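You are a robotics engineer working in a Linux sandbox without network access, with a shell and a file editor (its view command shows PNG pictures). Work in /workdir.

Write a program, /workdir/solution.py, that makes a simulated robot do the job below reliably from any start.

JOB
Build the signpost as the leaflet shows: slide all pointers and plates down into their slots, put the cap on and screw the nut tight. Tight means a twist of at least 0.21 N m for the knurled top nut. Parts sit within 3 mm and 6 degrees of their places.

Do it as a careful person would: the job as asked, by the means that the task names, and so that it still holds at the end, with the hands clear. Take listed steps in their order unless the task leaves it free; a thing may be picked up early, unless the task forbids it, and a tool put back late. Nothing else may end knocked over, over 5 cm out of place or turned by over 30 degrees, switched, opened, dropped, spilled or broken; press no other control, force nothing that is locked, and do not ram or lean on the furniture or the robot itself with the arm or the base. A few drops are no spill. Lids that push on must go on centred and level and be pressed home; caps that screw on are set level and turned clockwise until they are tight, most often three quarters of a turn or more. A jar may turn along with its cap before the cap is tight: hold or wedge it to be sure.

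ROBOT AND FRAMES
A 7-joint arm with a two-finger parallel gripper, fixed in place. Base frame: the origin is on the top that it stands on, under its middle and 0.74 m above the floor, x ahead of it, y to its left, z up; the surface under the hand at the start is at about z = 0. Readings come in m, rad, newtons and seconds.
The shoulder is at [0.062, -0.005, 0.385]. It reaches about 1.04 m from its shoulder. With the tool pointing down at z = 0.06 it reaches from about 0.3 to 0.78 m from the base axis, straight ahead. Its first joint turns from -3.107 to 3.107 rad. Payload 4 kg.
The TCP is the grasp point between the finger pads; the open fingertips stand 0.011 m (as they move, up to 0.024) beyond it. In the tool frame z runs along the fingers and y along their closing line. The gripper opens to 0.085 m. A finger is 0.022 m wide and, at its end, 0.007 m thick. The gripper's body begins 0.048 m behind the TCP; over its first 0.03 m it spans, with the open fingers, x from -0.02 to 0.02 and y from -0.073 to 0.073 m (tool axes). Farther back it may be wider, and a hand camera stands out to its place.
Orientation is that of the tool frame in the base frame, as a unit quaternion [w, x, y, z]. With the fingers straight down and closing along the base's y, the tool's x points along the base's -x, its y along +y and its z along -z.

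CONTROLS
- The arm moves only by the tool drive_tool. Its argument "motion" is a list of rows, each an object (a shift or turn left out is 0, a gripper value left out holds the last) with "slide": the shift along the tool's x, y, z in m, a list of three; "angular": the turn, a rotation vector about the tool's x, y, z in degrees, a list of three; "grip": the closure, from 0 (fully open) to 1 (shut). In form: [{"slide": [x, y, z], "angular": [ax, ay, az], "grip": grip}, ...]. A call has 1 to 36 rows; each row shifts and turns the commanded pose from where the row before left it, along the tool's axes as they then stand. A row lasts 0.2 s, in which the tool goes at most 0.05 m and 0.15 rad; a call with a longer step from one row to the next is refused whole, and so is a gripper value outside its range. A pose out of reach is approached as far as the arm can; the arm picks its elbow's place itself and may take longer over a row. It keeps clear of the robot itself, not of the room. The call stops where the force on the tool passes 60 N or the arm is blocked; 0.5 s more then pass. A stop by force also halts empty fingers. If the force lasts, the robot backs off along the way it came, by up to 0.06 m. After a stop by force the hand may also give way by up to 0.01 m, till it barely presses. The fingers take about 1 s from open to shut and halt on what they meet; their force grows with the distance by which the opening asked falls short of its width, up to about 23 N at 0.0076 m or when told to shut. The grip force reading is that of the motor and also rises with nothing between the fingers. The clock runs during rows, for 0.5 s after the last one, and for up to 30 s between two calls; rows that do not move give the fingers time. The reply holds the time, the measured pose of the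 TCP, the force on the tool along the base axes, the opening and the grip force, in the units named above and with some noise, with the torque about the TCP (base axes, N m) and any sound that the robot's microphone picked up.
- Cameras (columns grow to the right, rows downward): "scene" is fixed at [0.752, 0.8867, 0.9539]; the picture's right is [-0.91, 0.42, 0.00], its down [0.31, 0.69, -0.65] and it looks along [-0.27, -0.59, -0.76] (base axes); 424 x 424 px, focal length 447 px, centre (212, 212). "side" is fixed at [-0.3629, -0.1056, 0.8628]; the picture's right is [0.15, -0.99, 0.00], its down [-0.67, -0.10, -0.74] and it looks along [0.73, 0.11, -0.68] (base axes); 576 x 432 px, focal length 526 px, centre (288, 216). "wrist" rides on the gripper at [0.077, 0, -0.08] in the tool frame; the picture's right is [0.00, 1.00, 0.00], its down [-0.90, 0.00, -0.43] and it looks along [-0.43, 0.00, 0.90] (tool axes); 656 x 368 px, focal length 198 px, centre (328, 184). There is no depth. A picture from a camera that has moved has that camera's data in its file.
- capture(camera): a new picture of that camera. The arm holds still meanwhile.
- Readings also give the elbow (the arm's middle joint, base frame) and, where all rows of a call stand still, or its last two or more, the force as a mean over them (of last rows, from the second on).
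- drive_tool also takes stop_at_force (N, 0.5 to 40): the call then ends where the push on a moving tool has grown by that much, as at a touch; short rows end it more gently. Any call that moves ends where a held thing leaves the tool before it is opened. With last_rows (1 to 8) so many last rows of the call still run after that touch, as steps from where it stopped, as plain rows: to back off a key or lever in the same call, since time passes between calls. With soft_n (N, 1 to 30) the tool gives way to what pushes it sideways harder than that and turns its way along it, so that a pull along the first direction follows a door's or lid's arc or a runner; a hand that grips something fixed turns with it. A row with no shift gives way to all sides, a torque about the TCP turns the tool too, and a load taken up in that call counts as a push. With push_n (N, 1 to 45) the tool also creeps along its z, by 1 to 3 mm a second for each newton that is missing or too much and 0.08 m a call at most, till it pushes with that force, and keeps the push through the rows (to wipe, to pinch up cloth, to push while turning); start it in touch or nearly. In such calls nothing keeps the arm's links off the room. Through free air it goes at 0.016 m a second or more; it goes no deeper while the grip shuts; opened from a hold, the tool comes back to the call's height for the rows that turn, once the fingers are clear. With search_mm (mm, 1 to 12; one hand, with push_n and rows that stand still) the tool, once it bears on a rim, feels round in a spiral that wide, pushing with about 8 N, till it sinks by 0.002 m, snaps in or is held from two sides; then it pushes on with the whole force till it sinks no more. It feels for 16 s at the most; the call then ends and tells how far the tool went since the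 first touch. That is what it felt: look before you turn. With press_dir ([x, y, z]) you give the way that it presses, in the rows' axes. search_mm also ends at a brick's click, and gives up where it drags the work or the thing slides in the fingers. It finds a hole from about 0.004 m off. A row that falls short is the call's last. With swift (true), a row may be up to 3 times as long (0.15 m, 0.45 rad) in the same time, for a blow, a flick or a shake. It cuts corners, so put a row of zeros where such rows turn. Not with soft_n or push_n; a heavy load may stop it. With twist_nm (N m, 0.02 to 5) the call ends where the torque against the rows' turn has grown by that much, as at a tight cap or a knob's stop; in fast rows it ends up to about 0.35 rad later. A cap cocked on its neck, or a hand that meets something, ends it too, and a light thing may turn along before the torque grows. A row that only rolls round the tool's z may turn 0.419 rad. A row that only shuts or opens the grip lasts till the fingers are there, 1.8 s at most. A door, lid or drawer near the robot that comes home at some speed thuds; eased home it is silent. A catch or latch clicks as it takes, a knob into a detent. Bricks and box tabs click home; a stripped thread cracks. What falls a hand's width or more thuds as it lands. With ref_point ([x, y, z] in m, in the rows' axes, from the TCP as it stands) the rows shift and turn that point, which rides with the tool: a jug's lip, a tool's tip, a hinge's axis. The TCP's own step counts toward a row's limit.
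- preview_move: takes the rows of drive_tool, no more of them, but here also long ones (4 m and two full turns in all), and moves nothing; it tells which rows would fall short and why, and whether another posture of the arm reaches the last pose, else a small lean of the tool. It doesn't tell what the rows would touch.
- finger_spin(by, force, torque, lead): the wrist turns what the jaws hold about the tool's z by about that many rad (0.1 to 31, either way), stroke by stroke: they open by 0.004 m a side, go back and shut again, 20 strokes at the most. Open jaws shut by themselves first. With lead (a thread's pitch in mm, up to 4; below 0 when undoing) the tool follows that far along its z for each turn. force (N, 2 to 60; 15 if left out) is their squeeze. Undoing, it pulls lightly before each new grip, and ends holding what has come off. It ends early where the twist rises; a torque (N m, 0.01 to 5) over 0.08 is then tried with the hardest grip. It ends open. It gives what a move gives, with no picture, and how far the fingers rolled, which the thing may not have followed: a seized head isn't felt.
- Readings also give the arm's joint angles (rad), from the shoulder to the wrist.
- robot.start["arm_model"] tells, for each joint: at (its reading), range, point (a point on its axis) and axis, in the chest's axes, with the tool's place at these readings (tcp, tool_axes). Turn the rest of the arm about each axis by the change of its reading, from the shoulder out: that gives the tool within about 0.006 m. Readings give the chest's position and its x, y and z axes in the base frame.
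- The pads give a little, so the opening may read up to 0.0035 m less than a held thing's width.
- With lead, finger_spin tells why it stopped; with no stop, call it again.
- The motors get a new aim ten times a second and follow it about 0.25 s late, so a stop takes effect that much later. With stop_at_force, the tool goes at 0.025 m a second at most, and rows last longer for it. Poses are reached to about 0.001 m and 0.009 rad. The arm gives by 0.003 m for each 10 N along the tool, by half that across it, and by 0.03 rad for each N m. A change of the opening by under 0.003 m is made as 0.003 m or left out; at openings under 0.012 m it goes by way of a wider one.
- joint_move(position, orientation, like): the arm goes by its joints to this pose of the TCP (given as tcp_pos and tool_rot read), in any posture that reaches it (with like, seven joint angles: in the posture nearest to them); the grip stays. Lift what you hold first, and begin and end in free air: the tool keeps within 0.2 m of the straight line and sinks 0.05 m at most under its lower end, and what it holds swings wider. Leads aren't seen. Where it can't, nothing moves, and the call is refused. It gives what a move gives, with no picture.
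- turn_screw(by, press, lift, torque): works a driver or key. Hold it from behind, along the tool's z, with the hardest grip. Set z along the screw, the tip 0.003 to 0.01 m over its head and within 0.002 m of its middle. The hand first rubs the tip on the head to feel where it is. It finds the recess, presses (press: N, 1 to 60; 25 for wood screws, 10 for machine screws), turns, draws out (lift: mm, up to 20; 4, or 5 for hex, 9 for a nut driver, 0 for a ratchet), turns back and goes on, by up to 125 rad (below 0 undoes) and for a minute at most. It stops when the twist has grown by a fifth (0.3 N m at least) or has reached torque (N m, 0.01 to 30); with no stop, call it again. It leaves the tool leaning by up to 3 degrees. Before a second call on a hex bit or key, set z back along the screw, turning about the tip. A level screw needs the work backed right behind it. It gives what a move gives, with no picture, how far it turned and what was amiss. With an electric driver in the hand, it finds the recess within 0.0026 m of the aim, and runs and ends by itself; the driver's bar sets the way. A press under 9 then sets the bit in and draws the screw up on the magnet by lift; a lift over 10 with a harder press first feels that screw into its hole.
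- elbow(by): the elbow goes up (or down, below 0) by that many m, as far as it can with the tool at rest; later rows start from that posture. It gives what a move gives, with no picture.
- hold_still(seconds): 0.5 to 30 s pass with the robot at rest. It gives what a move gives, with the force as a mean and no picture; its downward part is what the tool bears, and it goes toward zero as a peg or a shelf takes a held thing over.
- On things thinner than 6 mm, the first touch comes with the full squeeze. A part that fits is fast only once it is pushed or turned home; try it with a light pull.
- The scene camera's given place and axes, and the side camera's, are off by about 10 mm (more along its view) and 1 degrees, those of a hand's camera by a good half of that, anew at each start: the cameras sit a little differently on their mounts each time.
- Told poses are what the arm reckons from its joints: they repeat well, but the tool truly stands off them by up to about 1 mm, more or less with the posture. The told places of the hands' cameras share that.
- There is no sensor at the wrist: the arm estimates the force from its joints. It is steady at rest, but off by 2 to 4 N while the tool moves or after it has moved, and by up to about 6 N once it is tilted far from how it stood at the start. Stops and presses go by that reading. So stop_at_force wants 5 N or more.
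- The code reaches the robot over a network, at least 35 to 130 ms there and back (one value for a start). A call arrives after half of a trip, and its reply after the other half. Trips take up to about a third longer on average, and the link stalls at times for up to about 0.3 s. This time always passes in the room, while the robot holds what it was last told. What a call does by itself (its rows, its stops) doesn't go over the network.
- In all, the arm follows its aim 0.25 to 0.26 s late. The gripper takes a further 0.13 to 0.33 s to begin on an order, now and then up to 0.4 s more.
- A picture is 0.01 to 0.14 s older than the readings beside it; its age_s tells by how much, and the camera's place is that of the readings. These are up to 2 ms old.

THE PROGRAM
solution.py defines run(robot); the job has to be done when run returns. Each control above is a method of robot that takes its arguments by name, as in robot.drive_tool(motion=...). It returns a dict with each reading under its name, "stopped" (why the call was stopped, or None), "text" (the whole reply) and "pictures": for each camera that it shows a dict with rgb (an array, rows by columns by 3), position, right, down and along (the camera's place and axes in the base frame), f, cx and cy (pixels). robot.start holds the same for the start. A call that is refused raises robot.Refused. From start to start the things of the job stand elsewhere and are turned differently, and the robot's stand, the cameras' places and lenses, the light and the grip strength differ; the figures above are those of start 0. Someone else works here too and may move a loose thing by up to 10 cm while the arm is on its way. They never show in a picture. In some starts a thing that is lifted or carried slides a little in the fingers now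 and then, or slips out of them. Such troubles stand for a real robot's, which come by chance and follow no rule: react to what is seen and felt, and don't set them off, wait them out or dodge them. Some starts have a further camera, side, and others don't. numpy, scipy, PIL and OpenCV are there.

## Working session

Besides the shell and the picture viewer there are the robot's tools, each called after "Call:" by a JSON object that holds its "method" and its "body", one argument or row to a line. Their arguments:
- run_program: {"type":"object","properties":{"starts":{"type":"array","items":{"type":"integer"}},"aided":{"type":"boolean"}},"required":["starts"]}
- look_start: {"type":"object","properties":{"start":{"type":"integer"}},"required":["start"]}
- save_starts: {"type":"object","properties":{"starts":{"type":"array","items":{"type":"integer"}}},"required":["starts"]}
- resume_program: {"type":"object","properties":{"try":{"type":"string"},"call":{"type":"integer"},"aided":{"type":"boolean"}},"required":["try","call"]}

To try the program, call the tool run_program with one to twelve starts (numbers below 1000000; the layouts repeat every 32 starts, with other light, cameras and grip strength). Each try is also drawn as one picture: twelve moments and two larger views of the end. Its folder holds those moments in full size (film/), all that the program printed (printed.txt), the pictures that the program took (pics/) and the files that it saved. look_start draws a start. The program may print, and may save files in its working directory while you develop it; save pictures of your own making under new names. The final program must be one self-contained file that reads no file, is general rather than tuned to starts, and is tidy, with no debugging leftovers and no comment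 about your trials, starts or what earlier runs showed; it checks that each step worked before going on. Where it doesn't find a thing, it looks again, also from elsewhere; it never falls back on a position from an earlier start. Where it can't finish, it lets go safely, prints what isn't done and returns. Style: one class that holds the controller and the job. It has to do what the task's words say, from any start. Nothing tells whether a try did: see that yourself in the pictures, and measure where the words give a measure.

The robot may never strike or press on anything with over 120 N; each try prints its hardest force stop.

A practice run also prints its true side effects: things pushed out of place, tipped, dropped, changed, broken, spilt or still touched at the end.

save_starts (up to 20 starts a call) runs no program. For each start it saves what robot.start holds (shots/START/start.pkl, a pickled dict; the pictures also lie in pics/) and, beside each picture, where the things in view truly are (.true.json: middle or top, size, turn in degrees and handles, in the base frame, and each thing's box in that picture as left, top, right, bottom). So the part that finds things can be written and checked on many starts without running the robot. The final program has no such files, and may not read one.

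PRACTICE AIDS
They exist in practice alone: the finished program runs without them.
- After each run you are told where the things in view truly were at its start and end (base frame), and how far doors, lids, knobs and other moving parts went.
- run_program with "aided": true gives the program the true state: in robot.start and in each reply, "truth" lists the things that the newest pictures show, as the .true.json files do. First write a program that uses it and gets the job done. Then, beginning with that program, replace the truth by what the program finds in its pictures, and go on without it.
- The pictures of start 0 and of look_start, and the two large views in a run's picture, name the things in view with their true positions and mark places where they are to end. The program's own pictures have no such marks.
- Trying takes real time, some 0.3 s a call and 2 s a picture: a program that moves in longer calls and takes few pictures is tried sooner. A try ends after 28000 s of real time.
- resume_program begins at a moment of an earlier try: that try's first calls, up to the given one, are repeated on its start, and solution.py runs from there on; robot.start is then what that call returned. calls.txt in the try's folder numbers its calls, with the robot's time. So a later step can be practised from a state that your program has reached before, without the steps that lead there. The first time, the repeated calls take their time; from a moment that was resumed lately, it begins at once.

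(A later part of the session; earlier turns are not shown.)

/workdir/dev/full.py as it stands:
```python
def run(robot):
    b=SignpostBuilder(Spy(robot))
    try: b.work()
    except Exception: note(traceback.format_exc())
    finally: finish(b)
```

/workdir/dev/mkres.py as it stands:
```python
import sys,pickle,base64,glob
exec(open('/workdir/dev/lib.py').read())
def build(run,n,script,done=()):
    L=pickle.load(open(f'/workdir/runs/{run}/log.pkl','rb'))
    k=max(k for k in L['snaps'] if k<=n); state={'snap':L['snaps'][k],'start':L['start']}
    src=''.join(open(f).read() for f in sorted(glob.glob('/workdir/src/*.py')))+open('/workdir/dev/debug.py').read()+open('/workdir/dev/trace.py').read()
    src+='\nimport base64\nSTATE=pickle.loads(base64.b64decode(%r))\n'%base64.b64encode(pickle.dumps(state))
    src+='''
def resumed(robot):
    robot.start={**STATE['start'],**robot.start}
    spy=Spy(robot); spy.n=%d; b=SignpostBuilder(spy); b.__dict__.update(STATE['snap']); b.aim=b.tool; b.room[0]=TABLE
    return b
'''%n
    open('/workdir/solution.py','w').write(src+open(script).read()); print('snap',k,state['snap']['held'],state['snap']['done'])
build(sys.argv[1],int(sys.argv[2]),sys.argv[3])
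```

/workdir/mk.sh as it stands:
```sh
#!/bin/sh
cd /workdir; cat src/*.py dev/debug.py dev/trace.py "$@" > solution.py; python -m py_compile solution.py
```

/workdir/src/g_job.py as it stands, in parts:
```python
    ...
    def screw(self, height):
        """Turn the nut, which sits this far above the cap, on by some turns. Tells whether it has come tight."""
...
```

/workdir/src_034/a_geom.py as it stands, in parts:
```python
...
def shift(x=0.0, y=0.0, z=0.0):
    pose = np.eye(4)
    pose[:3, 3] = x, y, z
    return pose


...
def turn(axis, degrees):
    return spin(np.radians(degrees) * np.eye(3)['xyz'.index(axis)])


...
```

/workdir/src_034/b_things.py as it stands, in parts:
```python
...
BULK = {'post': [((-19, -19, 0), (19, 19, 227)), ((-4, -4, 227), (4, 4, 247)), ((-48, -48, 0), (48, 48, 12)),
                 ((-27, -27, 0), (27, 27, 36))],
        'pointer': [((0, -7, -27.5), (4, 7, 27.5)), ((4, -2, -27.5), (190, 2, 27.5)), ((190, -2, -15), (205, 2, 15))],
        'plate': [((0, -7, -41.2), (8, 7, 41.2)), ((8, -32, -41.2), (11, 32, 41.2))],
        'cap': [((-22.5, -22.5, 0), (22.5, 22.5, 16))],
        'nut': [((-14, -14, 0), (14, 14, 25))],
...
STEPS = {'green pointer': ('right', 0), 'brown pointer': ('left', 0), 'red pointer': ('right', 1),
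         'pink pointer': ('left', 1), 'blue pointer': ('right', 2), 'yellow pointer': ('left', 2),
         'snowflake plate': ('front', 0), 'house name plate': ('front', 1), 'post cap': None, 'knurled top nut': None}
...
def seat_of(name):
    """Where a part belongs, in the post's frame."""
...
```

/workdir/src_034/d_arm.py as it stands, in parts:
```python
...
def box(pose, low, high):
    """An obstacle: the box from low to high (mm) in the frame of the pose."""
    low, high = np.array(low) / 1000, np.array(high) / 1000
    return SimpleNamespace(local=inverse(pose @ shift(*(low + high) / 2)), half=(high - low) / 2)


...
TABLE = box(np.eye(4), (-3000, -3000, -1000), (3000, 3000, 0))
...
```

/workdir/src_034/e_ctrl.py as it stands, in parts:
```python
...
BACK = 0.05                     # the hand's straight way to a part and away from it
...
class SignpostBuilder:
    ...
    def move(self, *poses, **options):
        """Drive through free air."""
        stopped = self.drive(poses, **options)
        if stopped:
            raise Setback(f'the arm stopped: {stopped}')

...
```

```bash
cd /workdir; cat > tmp/t9.py <<'E'
def run(robot):
    b=resumed(robot)
    p=robot.start['tcp_pos']
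    b.post=shift(.34,-.2)@turn('z',-90) if p[1]<-.1 else shift(.4526,-.0283)@turn('z',-135)
    b.room=[TABLE]+[box(b.post,*bd) for bd in BULK['post']]; b.held=None; b.on_post='knurled top nut'
    b.things={n:b.post@seat_of(n) for n in STEPS}; b.things['leaflet']=shift(5,5)
    b.move(shift(z=BACK)@b.aim)
    for k in range(4):
        t=b.screw(0.002 if k==0 else 0)
        r=robot.capture(camera='wrist')
        print(r['clock'],t,[(t['yaw']) for t in r.get('truth') or [] if 'nut' in t['name']],b.angles)
E
python dev/mkres.py 033_start64 600 tmp/t9.py
```

```text
snap 561 None ['green pointer', 'brown pointer', 'red pointer', 'pink pointer', 'blue pointer', 'yellow pointer', 'snowflake plate', 'house name plate', 'post cap']
```

Call:
{"method": "resume_program", "body": {
  "try": "034_start103",
  "call": 667,
  "aided": true
}}

```text
start 103: the program crashed; ended at 1292 s after 1 calls; force stops 0; side effects: none; picture: runs/048_start103/film.png
truly, at the start (base frame, m): yellow pointer middle [0.241, 0.173, 0.034], turned -176.0 degrees; pink pointer middle [0.475, 0.123, 0.04], turned 89.0 degrees; brown pointer middle [0.387, 0.197, 0.04], turned 101.0 degrees; blue pointer middle [0.353, -0.592, 0.04], turned -87.0 degrees; red pointer middle [0.299, -0.595, 0.04], turned -87.0 degrees; green pointer middle [0.148, -0.324, 0.028], turned 76.0 degrees; snowflake plate middle [0.237, -0.159, 0.051], turned -168.0 degrees; house name plate middle [0.219, -0.071, 0.051], turned -168.0 degrees; post cap middle [0.116, -0.539, 0.008], turned 47.0 degrees; knurled top nut middle [0.287, -0.402, 0.013], turned -80.0 degrees
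truly, at the end (base frame, m): yellow pointer middle [0.34, -0.086, 0.186], turned 90.0 degrees; pink pointer middle [0.34, -0.086, 0.131], turned 90.0 degrees; brown pointer middle [0.34, -0.086, 0.076], turned 90.0 degrees; blue pointer middle [0.34, -0.314, 0.186], turned -90.0 degrees; red pointer middle [0.34, -0.314, 0.131], turned -90.0 degrees; green pointer middle [0.34, -0.314, 0.076], turned -90.0 degrees; snowflake plate middle [0.323, -0.2, 0.091], turned 180.0 degrees; house name plate middle [0.323, -0.2, 0.174], turned -180.0 degrees; post cap middle [0.34, -0.2, 0.225], turned 90.0 degrees; knurled top nut middle [0.34, -0.2, 0.247], turned 5.0 degrees; plate stand middle [0.228, -0.115, 0.013], turned -78.0 degrees
Traceback (most recent call last):
  File "solution.py", line 2183, in run
    b.move(shift(z=BACK)@b.aim)
    ~~~~~~^^^^^^^^^^^^^^^^^^^^^
  File "solution.py", line 1147, in move
    raise Setback(f'the arm stopped: {stopped}')
RuntimeError: the arm stopped: it fell short
```

Call:
{"method": "resume_program", "body": {
  "try": "034_start104",
  "call": 522,
  "aided": true
}}

```text
start 104: the program crashed; ended at 1038 s after 1 calls; force stops 0; side effects: none; picture: runs/049_start104/film.png
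truly, at the start (base frame, m): yellow pointer middle [0.542, 0.349, 0.028], turned 104.0 degrees; pink pointer middle [0.78, 0.021, 0.028], turned 60.0 degrees; brown pointer middle [0.747, 0.174, 0.04], turned 77.0 degrees; blue pointer middle [0.245, -0.373, 0.028], turned -148.0 degrees; red pointer middle [0.407, -0.121, 0.031], turned -142.0 degrees; green pointer middle [0.281, -0.175, 0.028], turned 131.0 degrees; snowflake plate middle [0.402, 0.14, 0.051], turned 112.0 degrees; house name plate middle [0.486, 0.174, 0.051], turned 112.0 degrees; post cap middle [0.346, 0.002, 0.008], turned -145.0 degrees; knurled top nut middle [0.521, 0.041, 0.013], turned -66.0 degrees; plate stand middle [0.444, 0.157, 0.013], turned -158.0 degrees
truly, at the end (base frame, m): yellow pointer middle [0.533, 0.052, 0.186], turned 45.0 degrees; pink pointer middle [0.533, 0.052, 0.131], turned 45.0 degrees; brown pointer middle [0.533, 0.052, 0.076], turned 45.0 degrees; blue pointer middle [0.372, -0.109, 0.186], turned -135.0 degrees; red pointer middle [0.372, -0.109, 0.131], turned -135.0 degrees; green pointer middle [0.372, -0.109, 0.076], turned -135.0 degrees; snowflake plate middle [0.44, -0.016, 0.091], turned 135.0 degrees; house name plate middle [0.441, -0.016, 0.174], turned 135.0 degrees; post cap middle [0.453, -0.028, 0.225], turned 135.0 degrees; knurled top nut middle [0.453, -0.028, 0.247], turned 37.0 degrees; plate stand middle [0.444, 0.157, 0.013], turned -158.0 degrees; pointer stand middle [0.187, -0.251, 0.014], turned -135.0 degrees; pointer stand middle [0.71, 0.109, 0.014], turned -110.0 degrees; leaflet middle [0.46, -0.424, 0.133], turned -131.0 degrees
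Traceback (most recent call last):
  File "solution.py", line 2183, in run
    b.move(shift(z=BACK)@b.aim)
    ~~~~~~^^^^^^^^^^^^^^^^^^^^^
  File "solution.py", line 1147, in move
    raise Setback(f'the arm stopped: {stopped}')
RuntimeError: the arm stopped: it fell short
```

```bash
cd /workdir; cp tmp/final_034.py solution.py; cat runs/048_start103/notes.txt runs/049_start104/notes.txt
```

```text
(no output)
```

```bash
cd /workdir; sed -i 's/^    p=robot.start/    b.read(robot.start); b.aim=b.tool\n    p=robot.start/' tmp/t9.py; python dev/mkres.py 033_start64 600 tmp/t9.py
```

```text
snap 561 None ['green pointer', 'brown pointer', 'red pointer', 'pink pointer', 'blue pointer', 'yellow pointer', 'snowflake plate', 'house name plate', 'post cap']
```

Call:
{"method": "resume_program", "body": {
  "try": "034_start103",
  "call": 667,
  "aided": true
}}

```text
start 103: the program crashed; ended at 1357 s after 12 calls; force stops 0; side effects: none; picture: runs/050_start103/film.png
truly, at the start (base frame, m): yellow pointer middle [0.241, 0.173, 0.034], turned -176.0 degrees; pink pointer middle [0.475, 0.123, 0.04], turned 89.0 degrees; brown pointer middle [0.387, 0.197, 0.04], turned 101.0 degrees; blue pointer middle [0.353, -0.592, 0.04], turned -87.0 degrees; red pointer middle [0.299, -0.595, 0.04], turned -87.0 degrees; green pointer middle [0.148, -0.324, 0.028], turned 76.0 degrees; snowflake plate middle [0.237, -0.159, 0.051], turned -168.0 degrees; house name plate middle [0.219, -0.071, 0.051], turned -168.0 degrees; post cap middle [0.116, -0.539, 0.008], turned 47.0 degrees; knurled top nut middle [0.287, -0.402, 0.013], turned -80.0 degrees
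truly, at the end (base frame, m): yellow pointer middle [0.34, -0.086, 0.186], turned 90.0 degrees; pink pointer middle [0.34, -0.086, 0.131], turned 90.0 degrees; brown pointer middle [0.34, -0.086, 0.076], turned 90.0 degrees; blue pointer middle [0.34, -0.314, 0.186], turned -90.0 degrees; red pointer middle [0.34, -0.314, 0.131], turned -90.0 degrees; green pointer middle [0.34, -0.314, 0.076], turned -90.0 degrees; snowflake plate middle [0.323, -0.2, 0.091], turned 180.0 degrees; house name plate middle [0.323, -0.2, 0.174], turned -180.0 degrees; post cap middle [0.34, -0.2, 0.225], turned 90.0 degrees; knurled top nut middle [0.34, -0.2, 0.246], turned -71.0 degrees; plate stand middle [0.228, -0.115, 0.013], turned -78.0 degrees
Traceback (most recent call last):
  File "solution.py", line 2188, in run
    print(r['clock'],t,[(t['yaw']) for t in r.get('truth') or [] if 'nut' in t['name']],b.angles)
          ~^^^^^^^^^
KeyError: 'clock'
```

Call:
{"method": "resume_program", "body": {
  "try": "034_start104",
  "call": 522,
  "aided": true
}}

```text
start 104: the program crashed; ended at 1102 s after 12 calls; force stops 0; side effects: none; picture: runs/051_start104/film.png
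truly, at the start (base frame, m): yellow pointer middle [0.542, 0.349, 0.028], turned 104.0 degrees; pink pointer middle [0.78, 0.021, 0.028], turned 60.0 degrees; brown pointer middle [0.747, 0.174, 0.04], turned 77.0 degrees; blue pointer middle [0.245, -0.373, 0.028], turned -148.0 degrees; red pointer middle [0.407, -0.121, 0.031], turned -142.0 degrees; green pointer middle [0.281, -0.175, 0.028], turned 131.0 degrees; snowflake plate middle [0.402, 0.14, 0.051], turned 112.0 degrees; house name plate middle [0.486, 0.174, 0.051], turned 112.0 degrees; post cap middle [0.346, 0.002, 0.008], turned -145.0 degrees; knurled top nut middle [0.521, 0.041, 0.013], turned -66.0 degrees; plate stand middle [0.444, 0.157, 0.013], turned -158.0 degrees
truly, at the end (base frame, m): yellow pointer middle [0.533, 0.052, 0.186], turned 45.0 degrees; pink pointer middle [0.533, 0.052, 0.131], turned 45.0 degrees; brown pointer middle [0.533, 0.052, 0.076], turned 45.0 degrees; blue pointer middle [0.372, -0.109, 0.186], turned -135.0 degrees; red pointer middle [0.372, -0.109, 0.131], turned -135.0 degrees; green pointer middle [0.372, -0.109, 0.076], turned -135.0 degrees; snowflake plate middle [0.44, -0.016, 0.091], turned 135.0 degrees; house name plate middle [0.441, -0.016, 0.174], turned 135.0 degrees; post cap middle [0.453, -0.028, 0.225], turned 135.0 degrees; knurled top nut middle [0.453, -0.028, 0.246], turned -38.0 degrees; plate stand middle [0.444, 0.157, 0.013], turned -158.0 degrees; pointer stand middle [0.71, 0.109, 0.014], turned -110.0 degrees
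Traceback (most recent call last):
  File "solution.py", line 2188, in run
    print(r['clock'],t,[(t['yaw']) for t in r.get('truth') or [] if 'nut' in t['name']],b.angles)
          ~^^^^^^^^^
KeyError: 'clock'
```

```bash
cd /workdir; cp tmp/final_034.py solution.py; cat runs/050_start103/notes.txt runs/051_start104/notes.txt
```

```text
[1341|  70] call 605 finger_spin STOPPED the twist at the wrist rose to the torque asked for
[1347|  80] call 608 drive_tool STOPPED stopped in row 7: the torque grew by the amount asked; the commanded pose is now the measured one
[1357| 101] 611  screw True
[1086|  64] call 605 finger_spin STOPPED the twist at the wrist rose to the torque asked for
[1091|  70] call 608 drive_tool STOPPED stopped in row 2: the torque grew by the amount asked; the commanded pose is now the measured one
[1101|  87] 611  screw True
```

```bash
cd /workdir; ./mk.sh dev/full.py
```

```text
(no output)
```

Call:
{"method": "run_program", "body": {
  "starts": [111,112,113,114,115,116,117,118,119,120,121,122],
  "aided": true
}}

```text
start 111: the program ran to its end; ended at 1393 s after 684 calls; force stops 0; side effects: none; picture: runs/052_start111/film.png
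truly, at the start (base frame, m): yellow pointer middle [0.192, -0.267, 0.028], turned 61.0 degrees; pink pointer middle [0.496, -0.004, 0.03], turned -59.0 degrees; brown pointer middle [0.441, 0.175, 0.032], turned 34.0 degrees; blue pointer middle [0.69, 0.122, 0.028], turned -41.0 degrees; red pointer middle [0.811, 0.132, 0.034], turned -29.0 degrees; green pointer middle [0.698, 0.343, 0.038], turned -38.0 degrees; snowflake plate middle [0.358, -0.016, 0.051], turned -26.0 degrees; house name plate middle [0.32, -0.098, 0.051], turned -26.0 degrees; post cap middle [0.584, 0.084, 0.008], turned -132.0 degrees; knurled top nut middle [0.683, -0.019, 0.013], turned -60.0 degrees
truly, at the end (base frame, m): yellow pointer middle [0.316, 0.018, 0.186], turned -135.0 degrees; pink pointer middle [0.315, 0.019, 0.131], turned -135.0 degrees; brown pointer middle [0.316, 0.018, 0.076], turned -135.0 degrees; blue pointer middle [0.477, 0.179, 0.186], turned 45.0 degrees; red pointer middle [0.477, 0.179, 0.131], turned 45.0 degrees; green pointer middle [0.476, 0.18, 0.076], turned 45.0 degrees; snowflake plate middle [0.408, 0.087, 0.091], turned -45.0 degrees; house name plate middle [0.408, 0.087, 0.174], turned -44.0 degrees; post cap middle [0.396, 0.099, 0.225], turned -135.0 degrees; knurled top nut middle [0.396, 0.099, 0.246], turned -39.0 degrees; plate stand middle [0.339, -0.057, 0.013], turned 64.0 degrees
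Setback: the arm stopped: the held thing left the tool; the commanded pose is now the measured one.

start 112: the program ran to its end; ended at 1531 s after 751 calls; force stops 0; side effects: none; picture: runs/052_start112/film.png
truly, at the start (base frame, m): yellow pointer middle [0.384, 0.47, 0.04], turned 75.0 degrees; pink pointer middle [0.472, 0.341, 0.041], turned 61.0 degrees; brown pointer middle [0.437, 0.455, 0.04], turned 75.0 degrees; blue pointer middle [0.342, 0.042, 0.028], turned 47.0 degrees; red pointer middle [0.147, -0.306, 0.005], turned -59.0 degrees; green pointer middle [0.35, -0.164, 0.018], turned -20.0 degrees; snowflake plate middle [0.183, 0.288, 0.051], turned -171.0 degrees; house name plate middle [0.168, 0.376, 0.051], turned -171.0 degrees; post cap middle [0.409, -0.089, 0.008], turned 132.0 degrees; knurled top nut middle [0.178, 0.108, 0.013], turned -105.0 degrees
truly, at the end (base frame, m): yellow pointer middle [0.34, 0.314, 0.186], turned 90.0 degrees; pink pointer middle [0.339, 0.314, 0.131], turned 90.0 degrees; brown pointer middle [0.34, 0.314, 0.076], turned 90.0 degrees; blue pointer middle [0.34, 0.086, 0.186], turned -90.0 degrees; red pointer middle [0.34, 0.086, 0.131], turned -90.0 degrees; green pointer middle [0.34, 0.086, 0.076], turned -90.0 degrees; snowflake plate middle [0.323, 0.201, 0.091], turned 180.0 degrees; house name plate middle [0.323, 0.2, 0.174], turned 180.0 degrees; post cap middle [0.34, 0.2, 0.225], turned 180.0 degrees; knurled top nut middle [0.34, 0.2, 0.246], turned -56.0 degrees; plate stand middle [0.175, 0.332, 0.013], turned -81.0 degrees; pointer stand middle [0.434, 0.443, 0.014], turned -105.0 degrees
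Setback: the green pointer would not go in.
Setback: the arm stopped: the held thing left the tool; the commanded pose is now the measured one.

start 113: the program ran to its end; ended at 1269 s after 629 calls; force stops 0; side effects: none; picture: runs/052_start113/film.png
truly, at the start (base frame, m): yellow pointer middle [-0.017, -0.245, 0.028], turned 171.0 degrees; pink pointer middle [0.288, -0.111, 0.04], turned 131.0 degrees; brown pointer middle [0.059, -0.389, 0.028], turned -135.0 degrees; blue pointer middle [0.702, -0.587, 0.019], turned 70.0 degrees; red pointer middle [0.517, -0.742, 0.028], turned -31.0 degrees; green pointer middle [0.415, -0.502, 0.028], turned 135.0 degrees; snowflake plate middle [0.239, -0.434, 0.051], turned -121.0 degrees; house name plate middle [0.162, -0.387, 0.051], turned -121.0 degrees; post cap middle [0.237, -0.319, 0.008], turned 110.0 degrees; knurled top nut middle [0.488, -0.515, 0.013], turned -123.0 degrees
truly, at the end (base frame, m): yellow pointer middle [0.302, -0.315, 0.186], turned 135.0 degrees; pink pointer middle [0.301, -0.315, 0.131], turned 135.0 degrees; brown pointer middle [0.301, -0.315, 0.076], turned 135.0 degrees; blue pointer middle [0.462, -0.477, 0.186], turned -45.0 degrees; red pointer middle [0.462, -0.477, 0.131], turned -45.0 degrees; green pointer middle [0.462, -0.477, 0.076], turned -45.0 degrees; snowflake plate middle [0.37, -0.409, 0.091], turned -135.0 degrees; house name plate middle [0.37, -0.408, 0.174], turned -135.0 degrees; post cap middle [0.382, -0.396, 0.225], turned 45.0 degrees; knurled top nut middle [0.382, -0.396, 0.245], turned -137.0 degrees; plate stand middle [0.201, -0.411, 0.013], turned -31.0 degrees; pointer stand middle [0.256, -0.157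, 0.014], turned -49.0 degrees
Setback: the knurled top nut has been moved.

start 114: the program ran to its end; ended at 1340 s after 601 calls; force stops 0; side effects: none; picture: runs/052_start114/film.png
truly, at the start (base frame, m): yellow pointer middle [0.506, 0.089, 0.028], turned -13.0 degrees; pink pointer middle [0.053, 0.32, 0.04], turned 10.0 degrees; brown pointer middle [0.066, 0.291, 0.04], turned -170.0 degrees; blue pointer middle [0.42, 0.347, 0.028], turned -164.0 degrees; red pointer middle [0.827, 0.115, 0.028], turned -33.0 degrees; green pointer middle [0.7, 0.36, 0.04], turned 0.0 degrees; snowflake plate middle [0.33, 0.223, 0.051], turned -100.0 degrees; house name plate middle [0.242, 0.239, 0.051], turned -100.0 degrees; post cap middle [0.653, 0.113, 0.008], turned -86.0 degrees; knurled top nut middle [0.271, 0.139, 0.013], turned 116.0 degrees; plate stand middle [0.286, 0.231, 0.013], turned -10.0 degrees
truly, at the end (base frame, m): yellow pointer middle [0.336, 0.29, 0.186], turned 180.0 degrees; pink pointer middle [0.336, 0.29, 0.131], turned 180.0 degrees; brown pointer middle [0.336, 0.29, 0.076], turned 180.0 degrees; blue pointer middle [0.564, 0.289, 0.186], turned 0.0 degrees; red pointer middle [0.564, 0.29, 0.131], turned 0.0 degrees; green pointer middle [0.564, 0.29, 0.076], turned 0.0 degrees; snowflake plate middle [0.45, 0.273, 0.091], turned -89.0 degrees; house name plate middle [0.451, 0.273, 0.174], turned -90.0 degrees; post cap middle [0.45, 0.29, 0.225], turned -89.0 degrees; knurled top nut middle [0.45, 0.29, 0.246], turned 40.0 degrees; plate stand middle [0.286, 0.231, 0.013], turned -10.0 degrees; pointer stand middle [0.688, 0.306, 0.014], turned 0.0 degrees
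  return _methods._mean(a, axis=axis, dtype=dtype,
  ret = ret.dtype.type(ret / rcount)
Setback: no hold on the house name plate was in reach.
Setback: no hold on the house name plate was in reach.
Setback: no hold on the house name plate was in reach.
Setback: no hold on the house name plate was in reach.
Setback: no hold on the house name plate was in reach.
Setback: no hold on the house name plate was in reach.
Setback: no hold on the house name plate was in reach.
Setback: no hold on the house name plate was in reach.

start 115: the program ran to its end; ended at 2371 s after 1214 calls; force stops 0; side effects: sign stand small tipped; picture: runs/052_start115/film.png
truly, at the start (base frame, m): yellow pointer middle [0.615, 0.17, 0.028], turned 62.0 degrees; pink pointer middle [0.379, -0.039, 0.028], turned -88.0 degrees; brown pointer middle [0.483, 0.218, 0.01], turned -143.0 degrees; blue pointer middle [0.879, 0.348, 0.033], turned -54.0 degrees; red pointer middle [0.578, 0.562, 0.028], turned -126.0 degrees; green pointer middle [0.917, 0.5, 0.028], turned 61.0 degrees; snowflake plate middle [0.483, 0.161, 0.051], turned -52.0 degrees; house name plate middle [0.412, 0.106, 0.051], turned -52.0 degrees; post cap middle [0.636, 0.397, 0.008], turned -48.0 degrees; knurled top nut middle [0.585, 0.45, 0.013], turned 74.0 degrees
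truly, at the end (base frame, m): yellow pointer middle [0.386, 0.231, 0.186], turned -135.0 degrees; pink pointer middle [0.386, 0.231, 0.131], turned -135.0 degrees; brown pointer middle [0.387, 0.23, 0.076], turned -135.0 degrees; blue pointer middle [0.547, 0.392, 0.186], turned 45.0 degrees; red pointer middle [0.547, 0.392, 0.131], turned 45.0 degrees; green pointer middle [0.547, 0.391, 0.076], turned 45.0 degrees; snowflake plate middle [0.522, 0.053, 0.006], turned -59.0 degrees; house name plate middle [0.423, -0.005, 0.006], turned -42.0 degrees; post cap middle [0.636, 0.397, 0.008], turned -48.0 degrees; knurled top nut middle [0.715, 0.134, 0.013], turned 66.0 degrees; plate stand middle [0.455, 0.077, 0.019], turned 23.0 degrees; pointer stand middle [0.244, 0.046, 0.014], turned 45.0 degrees
Setback: the arm stopped: the held thing left the tool; the commanded pose is now the measured one.
Setback: the brown pointer is not in the hand.
Setback: the brown pointer was not found.
Setback: the brown pointer was not found.
Setback: the yellow pointer would not go in.
Setback: the arm stopped: the held thing left the tool; the commanded pose is now the measured one.
Setback: the hand met something on its way to the yellow pointer.
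Setback: the hand met something on its way to the yellow pointer.
Setback: the hand met something on its way to the yellow pointer.
Setback: the hand met something on its way to the yellow pointer.
Setback: the hand met something on its way to the yellow pointer.
Setback: the hand met something on its way to the yellow pointer.
Setback: the arm stopped: the held thing left the tool; the commanded pose is now the measured one.
Setback: the yellow pointer would not go in.
Setback: the snowflake plate has been moved.
Setback: the snowflake plate has been moved.
Setback: the snowflake plate has been moved.
Setback: the snowflake plate has been moved.
Setback: the snowflake plate has been moved.
Setback: the snowflake plate has been moved.
Setback: the snowflake plate has been moved.
Setback: the snowflake plate has been moved.
Setback: the snowflake plate has been moved.
Setback: the snowflake plate has been moved.
Setback: the snowflake plate has been moved.
Setback: the snowflake plate has been moved.
Setback: the snowflake plate has been moved.
Setback: the snowflake plate has been moved.
Setback: the snowflake plate has been moved.
Setback: the snowflake plate has been moved.
Setback: the snowflake plate has been moved.
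Setback: the snowflake plate has been moved.
Setback: the snowflake plate has been moved.
Setback: the snowflake plate has been moved.
Not done: snowflake plate, house name plate, post cap, knurled top nut

start 116: the program ran to its end; ended at 1241 s after 575 calls; force stops 0; side effects: none; picture: runs/052_start116/film.png
truly, at the start (base frame, m): yellow pointer middle [0.119, 0.31, 0.019], turned 11.0 degrees; pink pointer middle [0.323, 0.127, 0.028], turned -15.0 degrees; brown pointer middle [0.606, 0.344, 0.031], turned 24.0 degrees; blue pointer middle [0.615, 0.256, 0.028], turned 174.0 degrees; red pointer middle [0.864, 0.232, 0.037], turned -69.0 degrees; green pointer middle [0.481, 0.18, 0.028], turned -83.0 degrees; snowflake plate middle [0.365, 0.217, 0.051], turned -98.0 degrees; house name plate middle [0.276, 0.23, 0.051], turned -98.0 degrees; post cap middle [0.585, 0.173, 0.008], turned -87.0 degrees; knurled top nut middle [0.491, 0.44, 0.013], turned -66.0 degrees
truly, at the end (base frame, m): yellow pointer middle [0.386, 0.339, 0.186], turned 180.0 degrees; pink pointer middle [0.386, 0.34, 0.131], turned 180.0 degrees; brown pointer middle [0.386, 0.34, 0.076], turned 180.0 degrees; blue pointer middle [0.614, 0.34, 0.186], turned 0.0 degrees; red pointer middle [0.614, 0.34, 0.131], turned 0.0 degrees; green pointer middle [0.614, 0.34, 0.076], turned 0.0 degrees; snowflake plate middle [0.5, 0.323, 0.091], turned -90.0 degrees; house name plate middle [0.501, 0.323, 0.174], turned -90.0 degrees; post cap middle [0.5, 0.34, 0.225], turned -90.0 degrees; knurled top nut middle [0.5, 0.34, 0.246], turned -41.0 degrees; plate stand middle [0.32, 0.223, 0.013], turned -8.0 degrees; leaflet middle [0.766, 0.56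, 0.133], turned 6.0 degrees

start 117: the program ran to its end; ended at 1182 s after 561 calls; force stops 0; side effects: none; picture: runs/052_start117/film.png
truly, at the start (base frame, m): yellow pointer middle [0.68, 0.404, 0.028], turned 33.0 degrees; pink pointer middle [0.635, 0.109, 0.028], turned 69.0 degrees; brown pointer middle [0.798, 0.304, 0.04], turned 27.0 degrees; blue pointer middle [0.211, -0.056, 0.028], turned 67.0 degrees; red pointer middle [0.37, 0.147, 0.028], turned 129.0 degrees; green pointer middle [0.298, -0.217, 0.04], turned -145.0 degrees; snowflake plate middle [0.44, 0.215, 0.051], turned 138.0 degrees; house name plate middle [0.499, 0.282, 0.051], turned 138.0 degrees; post cap middle [0.436, -0.035, 0.008], turned -10.0 degrees; knurled top nut middle [0.342, 0.076, 0.013], turned -122.0 degrees
truly, at the end (base frame, m): yellow pointer middle [0.604, 0.123, 0.186], turned 45.0 degrees; pink pointer middle [0.604, 0.123, 0.131], turned 45.0 degrees; brown pointer middle [0.604, 0.123, 0.076], turned 45.0 degrees; blue pointer middle [0.443, -0.038, 0.186], turned -135.0 degrees; red pointer middle [0.443, -0.038, 0.131], turned -135.0 degrees; green pointer middle [0.443, -0.038, 0.076], turned -135.0 degrees; snowflake plate middle [0.511, 0.055, 0.091], turned 135.0 degrees; house name plate middle [0.511, 0.054, 0.174], turned 135.0 degrees; post cap middle [0.523, 0.042, 0.225], turned 45.0 degrees; knurled top nut middle [0.523, 0.042, 0.246], turned -163.0 degrees; plate stand middle [0.469, 0.248, 0.013], turned -132.0 degrees; pointer stand middle [0.333, -0.214, 0.014], turned -141.0 degrees; leaflet middle [0.519, -0.361, 0.133], turned -128.0 degrees

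start 118: the program ran to its end; ended at 1090 s after 522 calls; force stops 0; side effects: none; picture: runs/052_start118/film.png
truly, at the start (base frame, m): yellow pointer middle [0.402, 0.017, 0.028], turned -126.0 degrees; pink pointer middle [0.215, 0.031, 0.04], turned -83.0 degrees; brown pointer middle [0.298, 0.299, 0.028], turned 71.0 degrees; blue pointer middle [0.137, 0.725, 0.028], turned 82.0 degrees; red pointer middle [0.342, 0.603, 0.028], turned -5.0 degrees; green pointer middle [0.428, 0.808, 0.028], turned 74.0 degrees; snowflake plate middle [0.383, 0.317, 0.051], turned 4.0 degrees; house name plate middle [0.388, 0.228, 0.051], turned 4.0 degrees; post cap middle [0.395, 0.44, 0.008], turned -153.0 degrees; knurled top nut middle [0.487, 0.31, 0.013], turned -128.0 degrees
truly, at the end (base frame, m): yellow pointer middle [0.26, 0.286, 0.186], turned -90.0 degrees; pink pointer middle [0.26, 0.286, 0.131], turned -90.0 degrees; brown pointer middle [0.26, 0.286, 0.076], turned -90.0 degrees; blue pointer middle [0.26, 0.514, 0.186], turned 90.0 degrees; red pointer middle [0.26, 0.514, 0.131], turned 90.0 degrees; green pointer middle [0.26, 0.514, 0.076], turned 90.0 degrees; snowflake plate middle [0.277, 0.4, 0.091], turned 0.0 degrees; house name plate middle [0.277, 0.4, 0.174], turned 0.0 degrees; post cap middle [0.26, 0.4, 0.225], turned 180.0 degrees; knurled top nut middle [0.26, 0.4, 0.246], turned -96.0 degrees; plate stand middle [0.386, 0.273, 0.013], turned 94.0 degrees

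start 119: the program ran to its end; ended at 641 s after 208 calls; force stops 0; side effects: none; picture: runs/052_start119/film.png
truly, at the start (base frame, m): yellow pointer middle [0.372, 0.148, 0.028], turned 127.0 degrees; pink pointer middle [0.211, -0.058, 0.028], turned -137.0 degrees; brown pointer middle [0.23, -0.3, 0.04], turned -74.0 degrees; blue pointer middle [0.278, 0.518, 0.04], turned -85.0 degrees; red pointer middle [0.097, 0.439, 0.028], turned 79.0 degrees; green pointer middle [0.235, 0.136, 0.034], turned 116.0 degrees; snowflake plate middle [0.33, 0.01, 0.051], turned 0.0 degrees; house name plate middle [0.33, -0.08, 0.051], turned 0.0 degrees; post cap middle [0.42, -0.039, 0.008], turned 3.0 degrees; knurled top nut middle [0.132, 0.238, 0.013], turned 35.0 degrees
truly, at the end (base frame, m): yellow pointer middle [0.372, 0.148, 0.028], turned 127.0 degrees; pink pointer middle [0.211, -0.058, 0.028], turned -137.0 degrees; brown pointer middle [0.23, -0.3, 0.04], turned -74.0 degrees; blue pointer middle [0.278, 0.518, 0.04], turned -85.0 degrees; red pointer middle [0.097, 0.439, 0.028], turned 79.0 degrees; green pointer middle [0.12, 0.232, 0.005], turned 80.0 degrees; snowflake plate middle [0.33, 0.01, 0.051], turned 0.0 degrees; house name plate middle [0.33, -0.08, 0.051], turned 0.0 degrees; post cap middle [0.42, -0.039, 0.008], turned 3.0 degrees; knurled top nut middle [0.41, 0.301, 0.013], turned -19.0 degrees; pointer stand middle [0.256, 0.437, 0.014], turned 85.0 degrees; leaflet middle [-0.108, 0.447, 0.133], turned 92.0 degrees
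Setback: the arm stopped: the held thing left the tool; the commanded pose is now the measured one.
Setback: the arm stopped: the held thing left the tool; the commanded pose is now the measured one.
Setback: no hold on the green pointer was in reach.
Setback: no hold on the green pointer was in reach.
Setback: no hold on the green pointer was in reach.
Setback: no hold on the green pointer was in reach.
Setback: no hold on the green pointer was in reach.
Setback: no hold on the green pointer was in reach.
Setback: no hold on the green pointer was in reach.
Setback: no hold on the green pointer was in reach.
Setback: no hold on the green pointer was in reach.
Setback: no hold on the green pointer was in reach.
Setback: no hold on the green pointer was in reach.
Setback: no hold on the green pointer was in reach.
Setback: no hold on the green pointer was in reach.
Setback: no hold on the green pointer was in reach.
Setback: no hold on the green pointer was in reach.
Setback: no hold on the green pointer was in reach.
Setback: no hold on the green pointer was in reach.
Setback: no hold on the green pointer was in reach.
Not done: green pointer, brown pointer, red pointer, pink pointer, blue pointer, yellow pointer, snowflake plate, house name plate, post cap, knurled top nut

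start 120: the program ran to its end; ended at 1254 s after 624 calls; force stops 0; side effects: none; picture: runs/052_start120/film.png
truly, at the start (base frame, m): yellow pointer middle [0.464, -0.151, 0.005], turned 32.0 degrees; pink pointer middle [0.253, -0.078, 0.04], turned -98.0 degrees; brown pointer middle [0.445, 0.167, 0.028], turned 100.0 degrees; blue pointer middle [0.248, 0.402, 0.031], turned -107.0 degrees; red pointer middle [0.402, 0.701, 0.028], turned -104.0 degrees; green pointer middle [0.218, 0.665, 0.04], turned 159.0 degrees; snowflake plate middle [0.367, 0.188, 0.051], turned 4.0 degrees; house name plate middle [0.373, 0.099, 0.051], turned 4.0 degrees; post cap middle [0.469, 0.418, 0.008], turned -166.0 degrees; knurled top nut middle [0.213, 0.193, 0.013], turned 122.0 degrees
truly, at the end (base frame, m): yellow pointer middle [0.26, 0.186, 0.186], turned -90.0 degrees; pink pointer middle [0.26, 0.186, 0.131], turned -90.0 degrees; brown pointer middle [0.26, 0.186, 0.076], turned -90.0 degrees; blue pointer middle [0.26, 0.414, 0.186], turned 90.0 degrees; red pointer middle [0.26, 0.414, 0.131], turned 90.0 degrees; green pointer middle [0.26, 0.414, 0.076], turned 90.0 degrees; snowflake plate middle [0.277, 0.3, 0.091], turned 0.0 degrees; house name plate middle [0.277, 0.3, 0.174], turned 0.0 degrees; post cap middle [0.26, 0.3, 0.225], turned -180.0 degrees; knurled top nut middle [0.26, 0.3, 0.246], turned 133.0 degrees; plate stand middle [0.37, 0.144, 0.013], turned 94.0 degrees

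start 121: the program ran to its end; ended at 1276 s after 621 calls; force stops 0; side effects: none; picture: runs/052_start121/film.png
truly, at the start (base frame, m): yellow pointer middle [0.569, -0.025, 0.008], turned -144.0 degrees; pink pointer middle [0.551, 0.247, 0.028], turned 149.0 degrees; brown pointer middle [0.77, 0.278, 0.04], turned 65.0 degrees; blue pointer middle [0.13, -0.272, 0.04], turned 41.0 degrees; red pointer middle [0.258, -0.351, 0.028], turned 47.0 degrees; green pointer middle [0.323, -0.194, 0.028], turned 133.0 degrees; snowflake plate middle [0.357, 0.152, 0.051], turned 98.0 degrees; house name plate middle [0.446, 0.164, 0.051], turned 98.0 degrees; post cap middle [0.345, -0.12, 0.008], turned 140.0 degrees; knurled top nut middle [0.485, 0.065, 0.013], turned 101.0 degrees
truly, at the end (base frame, m): yellow pointer middle [0.533, 0.052, 0.186], turned 45.0 degrees; pink pointer middle [0.533, 0.052, 0.131], turned 45.0 degrees; brown pointer middle [0.533, 0.052, 0.076], turned 45.0 degrees; blue pointer middle [0.372, -0.109, 0.186], turned -135.0 degrees; red pointer middle [0.372, -0.109, 0.131], turned -135.0 degrees; green pointer middle [0.372, -0.109, 0.076], turned -135.0 degrees; snowflake plate middle [0.44, -0.016, 0.091], turned 135.0 degrees; house name plate middle [0.441, -0.017, 0.174], turned 135.0 degrees; post cap middle [0.453, -0.028, 0.225], turned -45.0 degrees; knurled top nut middle [0.453, -0.028, 0.246], turned 106.0 degrees; plate stand middle [0.401, 0.158, 0.013], turned -172.0 degrees

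start 122: the program ran to its end; ended at 1255 s after 608 calls; force stops 0; side effects: none; picture: runs/052_start122/film.png
truly, at the start (base frame, m): yellow pointer middle [0.235, 0.302, 0.04], turned -170.0 degrees; pink pointer middle [0.509, 0.126, 0.028], turned -9.0 degrees; brown pointer middle [0.311, 0.397, 0.04], turned -10.0 degrees; blue pointer middle [0.597, 0.312, 0.032], turned -161.0 degrees; red pointer middle [0.871, 0.154, 0.028], turned -40.0 degrees; green pointer middle [0.89, 0.343, 0.04], turned -6.0 degrees; snowflake plate middle [0.411, 0.22, 0.051], turned -80.0 degrees; house name plate middle [0.322, 0.205, 0.051], turned -80.0 degrees; post cap middle [0.672, 0.217, 0.008], turned 55.0 degrees; knurled top nut middle [0.861, 0.421, 0.013], turned -163.0 degrees
truly, at the end (base frame, m): yellow pointer middle [0.386, 0.34, 0.186], turned 180.0 degrees; pink pointer middle [0.386, 0.34, 0.131], turned 180.0 degrees; brown pointer middle [0.386, 0.34, 0.076], turned 180.0 degrees; blue pointer middle [0.614, 0.339, 0.186], turned 0.0 degrees; red pointer middle [0.614, 0.34, 0.131], turned 0.0 degrees; green pointer middle [0.614, 0.339, 0.076], turned 0.0 degrees; snowflake plate middle [0.5, 0.323, 0.091], turned -90.0 degrees; house name plate middle [0.501, 0.323, 0.174], turned -90.0 degrees; post cap middle [0.5, 0.339, 0.225], turned 90.0 degrees; knurled top nut middle [0.5, 0.34, 0.246], turned 129.0 degrees; plate stand middle [0.367, 0.212, 0.013], turned 10.0 degrees; pointer stand middle [0.237, 0.358, 0.014], turned 10.0 degrees
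```

```bash
cd /workdir; cp tmp/final_034.py solution.py; cat sb.sh nt.sh; ./sb.sh 052
```

```text
#!/bin/sh
# setbacks etc. of a batch
for d in runs/$1_start*; do echo "== ${d#runs/}"; grep -E 'SETBACK|REFUSED|POSTURE|PRESSED|Traceback|Error|survey|SOUND|STOPPED' $d/notes.txt | grep -v -E 'changed by as much|torque asked|survey$' | sed 's/; the commanded pose is now the measured one//; s/@ attempt//; s/|.\{4\}\]/]/' | cut -c1-${2:-200}; done
#!/bin/sh
grep -v '^         \.' runs/$1/notes.txt | cut -c1-${2:-210}
== 052_start111
[  43] 21 survey | leafl 0.41 d[ 57 -27   0] yaw-175 tilt0/0
[ 352] call 158 joint_move STOPPED the held thing left the tool
[ 352] 158 SETBACK the arm stopped: the held thing left the tool @ build fit_in over_seat go_to_best travel swing
[ 450] REFUSED joint_move it found no way there; nothing moved from [-0.44  0.8   0.01  1.65 -0.01  0.72 -0.04] to [-0.74  0.63 -0.48  2.03 -1.06  0.69 -1.41] [0.533 0.058 0.27 ]
[ 450] REFUSED joint_move it found no way there; nothing moved from [-0.44  0.8   0.01  1.65 -0.01  0.72 -0.04] to [-1.04  0.47 -0.97  2.4  -2.11  0.65 -2.78] [0.52  0.12  0.399]
[ 453] call 202 POSTURE [-0.69 -0.1  -0.46  1.48 -0.37  1.22 -0.19] [-0.56 -0.09 -0.36  1.48 -0.35  1.22 -0.21]
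[ 703] 351 PRESSED red pointer 0.048
[1376] call 675 drive_tool STOPPED stopped in row 15: the torque grew by the amount asked
== 052_start112
[  42] 21 survey | house 0.36 d[-3  0  2] yaw1 tilt4/0 | brown 0.08 d[ 7 -1 -4] yaw4 tilt4/0 | secon 0.42 [ 239. -197.   14.]
[ 352] 172 SETBACK the green pointer would not go in @ build fit_in
[ 587] call 293 joint_move STOPPED the held thing left the tool
[ 587] 293 SETBACK the arm stopped: the held thing left the tool @ build fetch park go_to_best travel swing
[ 800] 412 PRESSED pink pointer 0.022000000000000002
[ 860] call 432 POSTURE [ 0.49  0.08  0.02  1.14 -0.01  1.92  1.1 ] [ 0.38  0.09 -0.11  1.13  0.01  1.92  1.08]
[1515] call 744 drive_tool STOPPED stopped in row 5: the torque grew by the amount asked
== 052_start113
[ 128] 42 SETBACK the knurled top nut has been moved @ build make_way pick
[1253] call 623 drive_tool STOPPED stopped in row 3: the torque grew by the amount asked
== 052_start114
[ 640] 324 SETBACK no hold on the house name plate was in reach @ build fetch pick
[ 666] 333 SETBACK no hold on the house name plate was in reach @ build fetch pick
[ 691] 343 SETBACK no hold on the house name plate was in reach @ build fetch pick
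[ 719] 354 SETBACK no hold on the house name plate was in reach @ build fetch pick
[ 745] 364 SETBACK no hold on the house name plate was in reach @ build fetch pick
[ 770] 374 SETBACK no hold on the house name plate was in reach @ build fetch pick
[ 797] 385 SETBACK no hold on the house name plate was in reach @ build fetch pick
[ 819] 394 SETBACK no hold on the house name plate was in reach @ build fetch pick
[ 832] call 397 POSTURE [-0.   -0.05 -0.22  2.43 -1.62  0.54 -1.84] [ 0.13 -0.05 -0.09  2.43 -1.62  0.53 -1.85]
[1326] call 595 drive_tool STOPPED stopped in row 4: the torque grew by the amount asked
== 052_start115
[ 262] REFUSED joint_move it found no way there; nothing moved from [-0.41  1.06 -1.09  1.4  -0.47  1.3   2.  ] to [-0.23  1.26 -0.32  2.08 -0.52  1.5   2.76] [0.158 0.18  0.296]
[ 262] REFUSED joint_move it found no way there; nothing moved from [-0.41  1.06 -1.09  1.4  -0.47  1.3   2.  ] to [-0.81  1.1  -0.96  2.06 -0.95  1.88  2.64] [0.282 0.096 0.585]
[ 393] call 178 joint_move STOPPED the held thing left the tool
[ 393] 178 SETBACK the arm stopped: the held thing left the tool @ build fetch park go_to_best travel swing
[ 448] call 204 drive_tool STOPPED stopped in row 7: the held thing left the tool
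[ 448] 204 SETBACK the brown pointer is not in the hand @ build fetch park check_grip
[ 506] 229 survey | brown 0.13 d[-81  61  27] yaw7 tilt1/90
[ 537] 244 survey | brown 0.28 d[ 2  3 -3] yaw3 tilt96/90
[ 579] call 260 POSTURE [ 1.16  0.04  0.    2.1   0.    1.07 -0.11] [ 1.04  0.04 -0.12  2.1   0.01  1.07 -0.12]
[ 579] 261 survey | brown 0.07 d[303 478  23] yaw87 tilt2/90
[ 614] 276 survey | brown 0.06 d[578 875  24] yaw-8 tilt3/90
[ 657] 293 survey | brown 0.24 d[0 5 2] yaw0 tilt93/90
[ 657] 293 SETBACK the brown pointer was not found @ build fetch locate
[ 686] 304 survey | brown 0.12 d[-4 12 30] yaw178 tilt1/90
[ 721] 320 survey | brown 0.05 None
[ 738] 330 survey | brown 0.28 d[ 2  8 13] yaw-2 tilt82/90
[ 774] call 344 POSTURE [ 1.15  0.04  0.    2.1   0.    1.07 -0.1 ] [ 1.03  0.04 -0.12  2.1   0.01  1.07 -0.11]
[ 774] 345 survey | brown 0.14 d[723 980   5] yaw4 tilt81/90
[ 812] 362 survey | brown 0.17 d[287 479  17] yaw100 tilt84/90
[ 825] 367 SETBACK the brown pointer was not found @ build fetch locate
[ 852] 379 survey | brown 0.13 d[-21  -1   9] yaw176 tilt86/90
[ 885] 394 survey | brown 0.20 d[ 4 12 11] yaw5 tilt93/90
[1246] REFUSED joint_move it found no way there; nothing moved from [ 1.54 -0.12  0.89  1.75  0.02  0.94  0.15] to [ 1.47  0.29  1.13  2.22 -1.07  0.51  1.25] [0.419 0.264 0.303]
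[1248] call 604 POSTURE [ 1.75  0.03  0.92  1.83 -0.1   1.11  0.2 ] [ 1.59  0.03  0.76  1.83 -0.1   1.11  0.19]
[1482] 768 SETBACK the yellow pointer would not go in @ build fit_in
[1521] call 783 joint_move STOPPED the held thing left the tool
[1521] 783 SETBACK the arm stopped: the held thing left the tool @ build fetch park go_to_best travel swing
[1551] 795 SETBACK the hand met something on its way to the yellow pointer @ build fetch pick
[1577] 807 SETBACK the hand met something on its way to the yellow pointer @ build fetch pick
[1602] 819 SETBACK the hand met something on its way to the yellow pointer @ build fetch pick
[1634] 833 SETBACK the hand met something on its way to the yellow pointer @ build fetch pick
[1660] 846 SETBACK the hand met something on its way to the yellow pointer @ build fetch pick
[1688] 859 SETBACK the hand met something on its way to the yellow pointer @ build fetch pick
[1722] call 873 joint_move STOPPED the held thing left the tool
[1722] 873 SETBACK the arm stopped: the held thing left the tool @ build fetch park go_to_best travel swing
[1877] 971 SETBACK the yellow pointer would not go in @ build fit_in
[1960] 1020 SETBACK the snowflake plate has been moved @ build fetch pick
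[1982] 1030 SETBACK the snowflake plate has been moved @ build fetch pick
[2003] 1040 SETBACK the snowflake plate has been moved @ build fetch pick
[2024] 1050 SETBACK the snowflake plate has been moved @ build fetch pick
[2046] 1060 SETBACK the snowflake plate has been moved @ build fetch pick
[2068] 1070 SETBACK the snowflake plate has been moved @ build fetch pick
[2089] 1080 SETBACK the snowflake plate has been moved @ build fetch pick
[2111] 1090 SETBACK the snowflake plate has been moved @ build fetch pick
[2132] 1100 SETBACK the snowflake plate has been moved @ build fetch pick
[2154] 1110 SETBACK the snowflake plate has been moved @ build fetch pick
[2175] 1120 SETBACK the snowflake plate has been moved @ build fetch pick
[2197] 1130 SETBACK the snowflake plate has been moved @ build fetch pick
[2218] 1140 SETBACK the snowflake plate has been moved @ build fetch pick
[2240] 1150 SETBACK the snowflake plate has been moved @ build fetch pick
[2262] 1160 SETBACK the snowflake plate has been moved @ build fetch pick
[2284] 1170 SETBACK the snowflake plate has been moved @ build fetch pick
[2305] 1180 SETBACK the snowflake plate has been moved @ build fetch pick
[2327] 1190 SETBACK the snowflake plate has been moved @ build fetch pick
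[2348] 1200 SETBACK the snowflake plate has been moved @ build fetch pick
[2370] 1210 SETBACK the snowflake plate has been moved @ build fetch pick
== 052_start116
[1226] call 569 drive_tool STOPPED stopped in row 3: the torque grew by the amount asked
== 052_start117
[  62] call 24 POSTURE [-0.45 -0.05  0.    2.22 -0.04  1.16 -1.96] [-0.31 -0.06  0.13  2.22 -0.03  1.16 -1.97]
[ 412] call 186 POSTURE [ 0.51  0.02 -0.37  1.73  0.38  0.39  0.54] [ 0.65  0.02 -0.23  1.73  0.36  0.39  0.56]
[1166] call 554 drive_tool STOPPED stopped in row 2: the torque grew by the amount asked
== 052_start118
[  42] 21 survey | house 0.44 d[ 1 -1  0] yaw-0 tilt0/0
[1076] call 516 drive_tool STOPPED stopped in row 2: the torque grew by the amount asked
== 052_start119
[  96] call 27 POSTURE [-0.54  0.06  0.01  2.19 -0.66  1.44 -1.9 ] [-0.41  0.06  0.14  2.19 -0.66  1.44 -1.9 ]
[ 242] call 97 joint_move STOPPED the held thing left the tool
[ 242] 97 SETBACK the arm stopped: the held thing left the tool @ build fit_in over_seat go_to_best travel swing
[ 283] call 112 joint_move STOPPED the held thing left the tool
[ 283] 112 SETBACK the arm stopped: the held thing left the tool @ build fit_in over_seat go_to_best travel swing
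[ 317] 122 SETBACK no hold on the green pointer was in reach @ build fetch pick
[ 338] 127 SETBACK no hold on the green pointer was in reach @ build fetch pick
[ 357] 132 SETBACK no hold on the green pointer was in reach @ build fetch pick
[ 377] 137 SETBACK no hold on the green pointer was in reach @ build fetch pick
[ 396] 142 SETBACK no hold on the green pointer was in reach @ build fetch pick
[ 415] 147 SETBACK no hold on the green pointer was in reach @ build fetch pick
[ 435] 152 SETBACK no hold on the green pointer was in reach @ build fetch pick
[ 454] 157 SETBACK no hold on the green pointer was in reach @ build fetch pick
[ 472] 162 SETBACK no hold on the green pointer was in reach @ build fetch pick
[ 490] 167 SETBACK no hold on the green pointer was in reach @ build fetch pick
[ 508] 172 SETBACK no hold on the green pointer was in reach @ build fetch pick
[ 526] 177 SETBACK no hold on the green pointer was in reach @ build fetch pick
[ 545] 182 SETBACK no hold on the green pointer was in reach @ build fetch pick
[ 564] 187 SETBACK no hold on the green pointer was in reach @ build fetch pick
[ 582] 192 SETBACK no hold on the green pointer was in reach @ build fetch pick
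[ 601] 197 SETBACK no hold on the green pointer was in reach @ build fetch pick
[ 620] 202 SETBACK no hold on the green pointer was in reach @ build fetch pick
[ 638] 207 SETBACK no hold on the green pointer was in reach @ build fetch pick
== 052_start120
[  44] 22 survey | house 0.41 d[ 0 -2  1] yaw0 tilt2/0
[ 107] REFUSED joint_move it found no way there; nothing moved from [ 0.97  0.67 -0.03  2.36  1.42  0.63  1.42] to [ 1.32  0.21 -0.32  1.51  0.59  1.48  1.43] [0.211 0.391 0.484]
[ 121] REFUSED joint_move it found no way there; nothing moved from [ 1.55  0.61 -0.04  2.03  0.9   0.72  0.8 ] to [ 1.29  0.21 -0.36  1.51  0.6   1.49  1.42] [0.211 0.391 0.484]
[ 121] REFUSED joint_move it found no way there; nothing moved from [ 1.55  0.61 -0.04  2.03  0.9   0.72  0.8 ] to [ 1.29  0.21 -0.36  1.51  0.6   1.49  1.42] [0.211 0.391 0.484]
[ 121] REFUSED joint_move it found no way there; nothing moved from [ 1.55  0.61 -0.04  2.03  0.9   0.72  0.8 ] to [ 1.46  0.38 -0.16  1.9   0.7   1.01  1.11] [0.211 0.391 0.304]
[ 121] REFUSED joint_move it found no way there; nothing moved from [ 1.55  0.61 -0.04  2.03  0.9   0.72  0.8 ] to [ 1.29  0.21 -0.36  1.51  0.6   1.49  1.42] [0.211 0.391 0.484]
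[ 121] REFUSED joint_move it found no way there; nothing moved from [ 1.55  0.61 -0.04  2.03  0.9   0.72  0.8 ] to [ 1.46  0.38 -0.16  1.9   0.7   1.01  1.11] [0.211 0.391 0.304]
[ 121] REFUSED joint_move it found no way there; nothing moved from [ 1.55  0.61 -0.04  2.03  0.9   0.72  0.8 ] to [ 1.29  0.21 -0.36  1.51  0.6   1.49  1.42] [0.211 0.391 0.484]
[ 121] REFUSED joint_move it found no way there; nothing moved from [ 1.55  0.61 -0.04  2.03  0.9   0.72  0.8 ] to [ 1.46  0.38 -0.16  1.9   0.7   1.01  1.11] [0.211 0.391 0.304]
[ 121] REFUSED joint_move it found no way there; nothing moved from [ 1.55  0.61 -0.04  2.03  0.9   0.72  0.8 ] to [ 1.29  0.21 -0.36  1.51  0.6   1.49  1.42] [0.211 0.391 0.484]
[ 121] REFUSED joint_move it found no way there; nothing moved from [ 1.55  0.61 -0.04  2.03  0.9   0.72  0.8 ] to [ 1.46  0.38 -0.16  1.9   0.7   1.01  1.11] [0.211 0.391 0.304]
[ 121] REFUSED joint_move it found no way there; nothing moved from [ 1.55  0.61 -0.04  2.03  0.9   0.72  0.8 ] to [ 1.29  0.21 -0.36  1.51  0.6   1.49  1.42] [0.211 0.391 0.484]
[ 121] REFUSED joint_move it found no way there; nothing moved from [ 1.55  0.61 -0.04  2.03  0.9   0.72  0.8 ] to [ 1.46  0.38 -0.16  1.9   0.7   1.01  1.11] [0.211 0.391 0.304]
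[1238] call 606 drive_tool STOPPED stopped in row 4: the torque grew by the amount asked
== 052_start121
[  42] 21 survey | leafl 0.47 d[ 5 36 -1] yaw170 tilt0/0 | house 0.36 d[-3  2 -2] yaw0 tilt1/0 | brown 0.19 d[-4  4  7] yaw-7 tilt7/0
[ 529] call 246 POSTURE [ 0.1  -0.01  0.12  2.17  0.21  1.19  1.21] [-0.04 -0.01 -0.01  2.17  0.21  1.19  1.22]
[1260] call 615 drive_tool STOPPED stopped in row 4: the torque grew by the amount asked
== 052_start122
[1240] call 602 drive_tool STOPPED stopped in row 9: the torque grew by the amount asked
```

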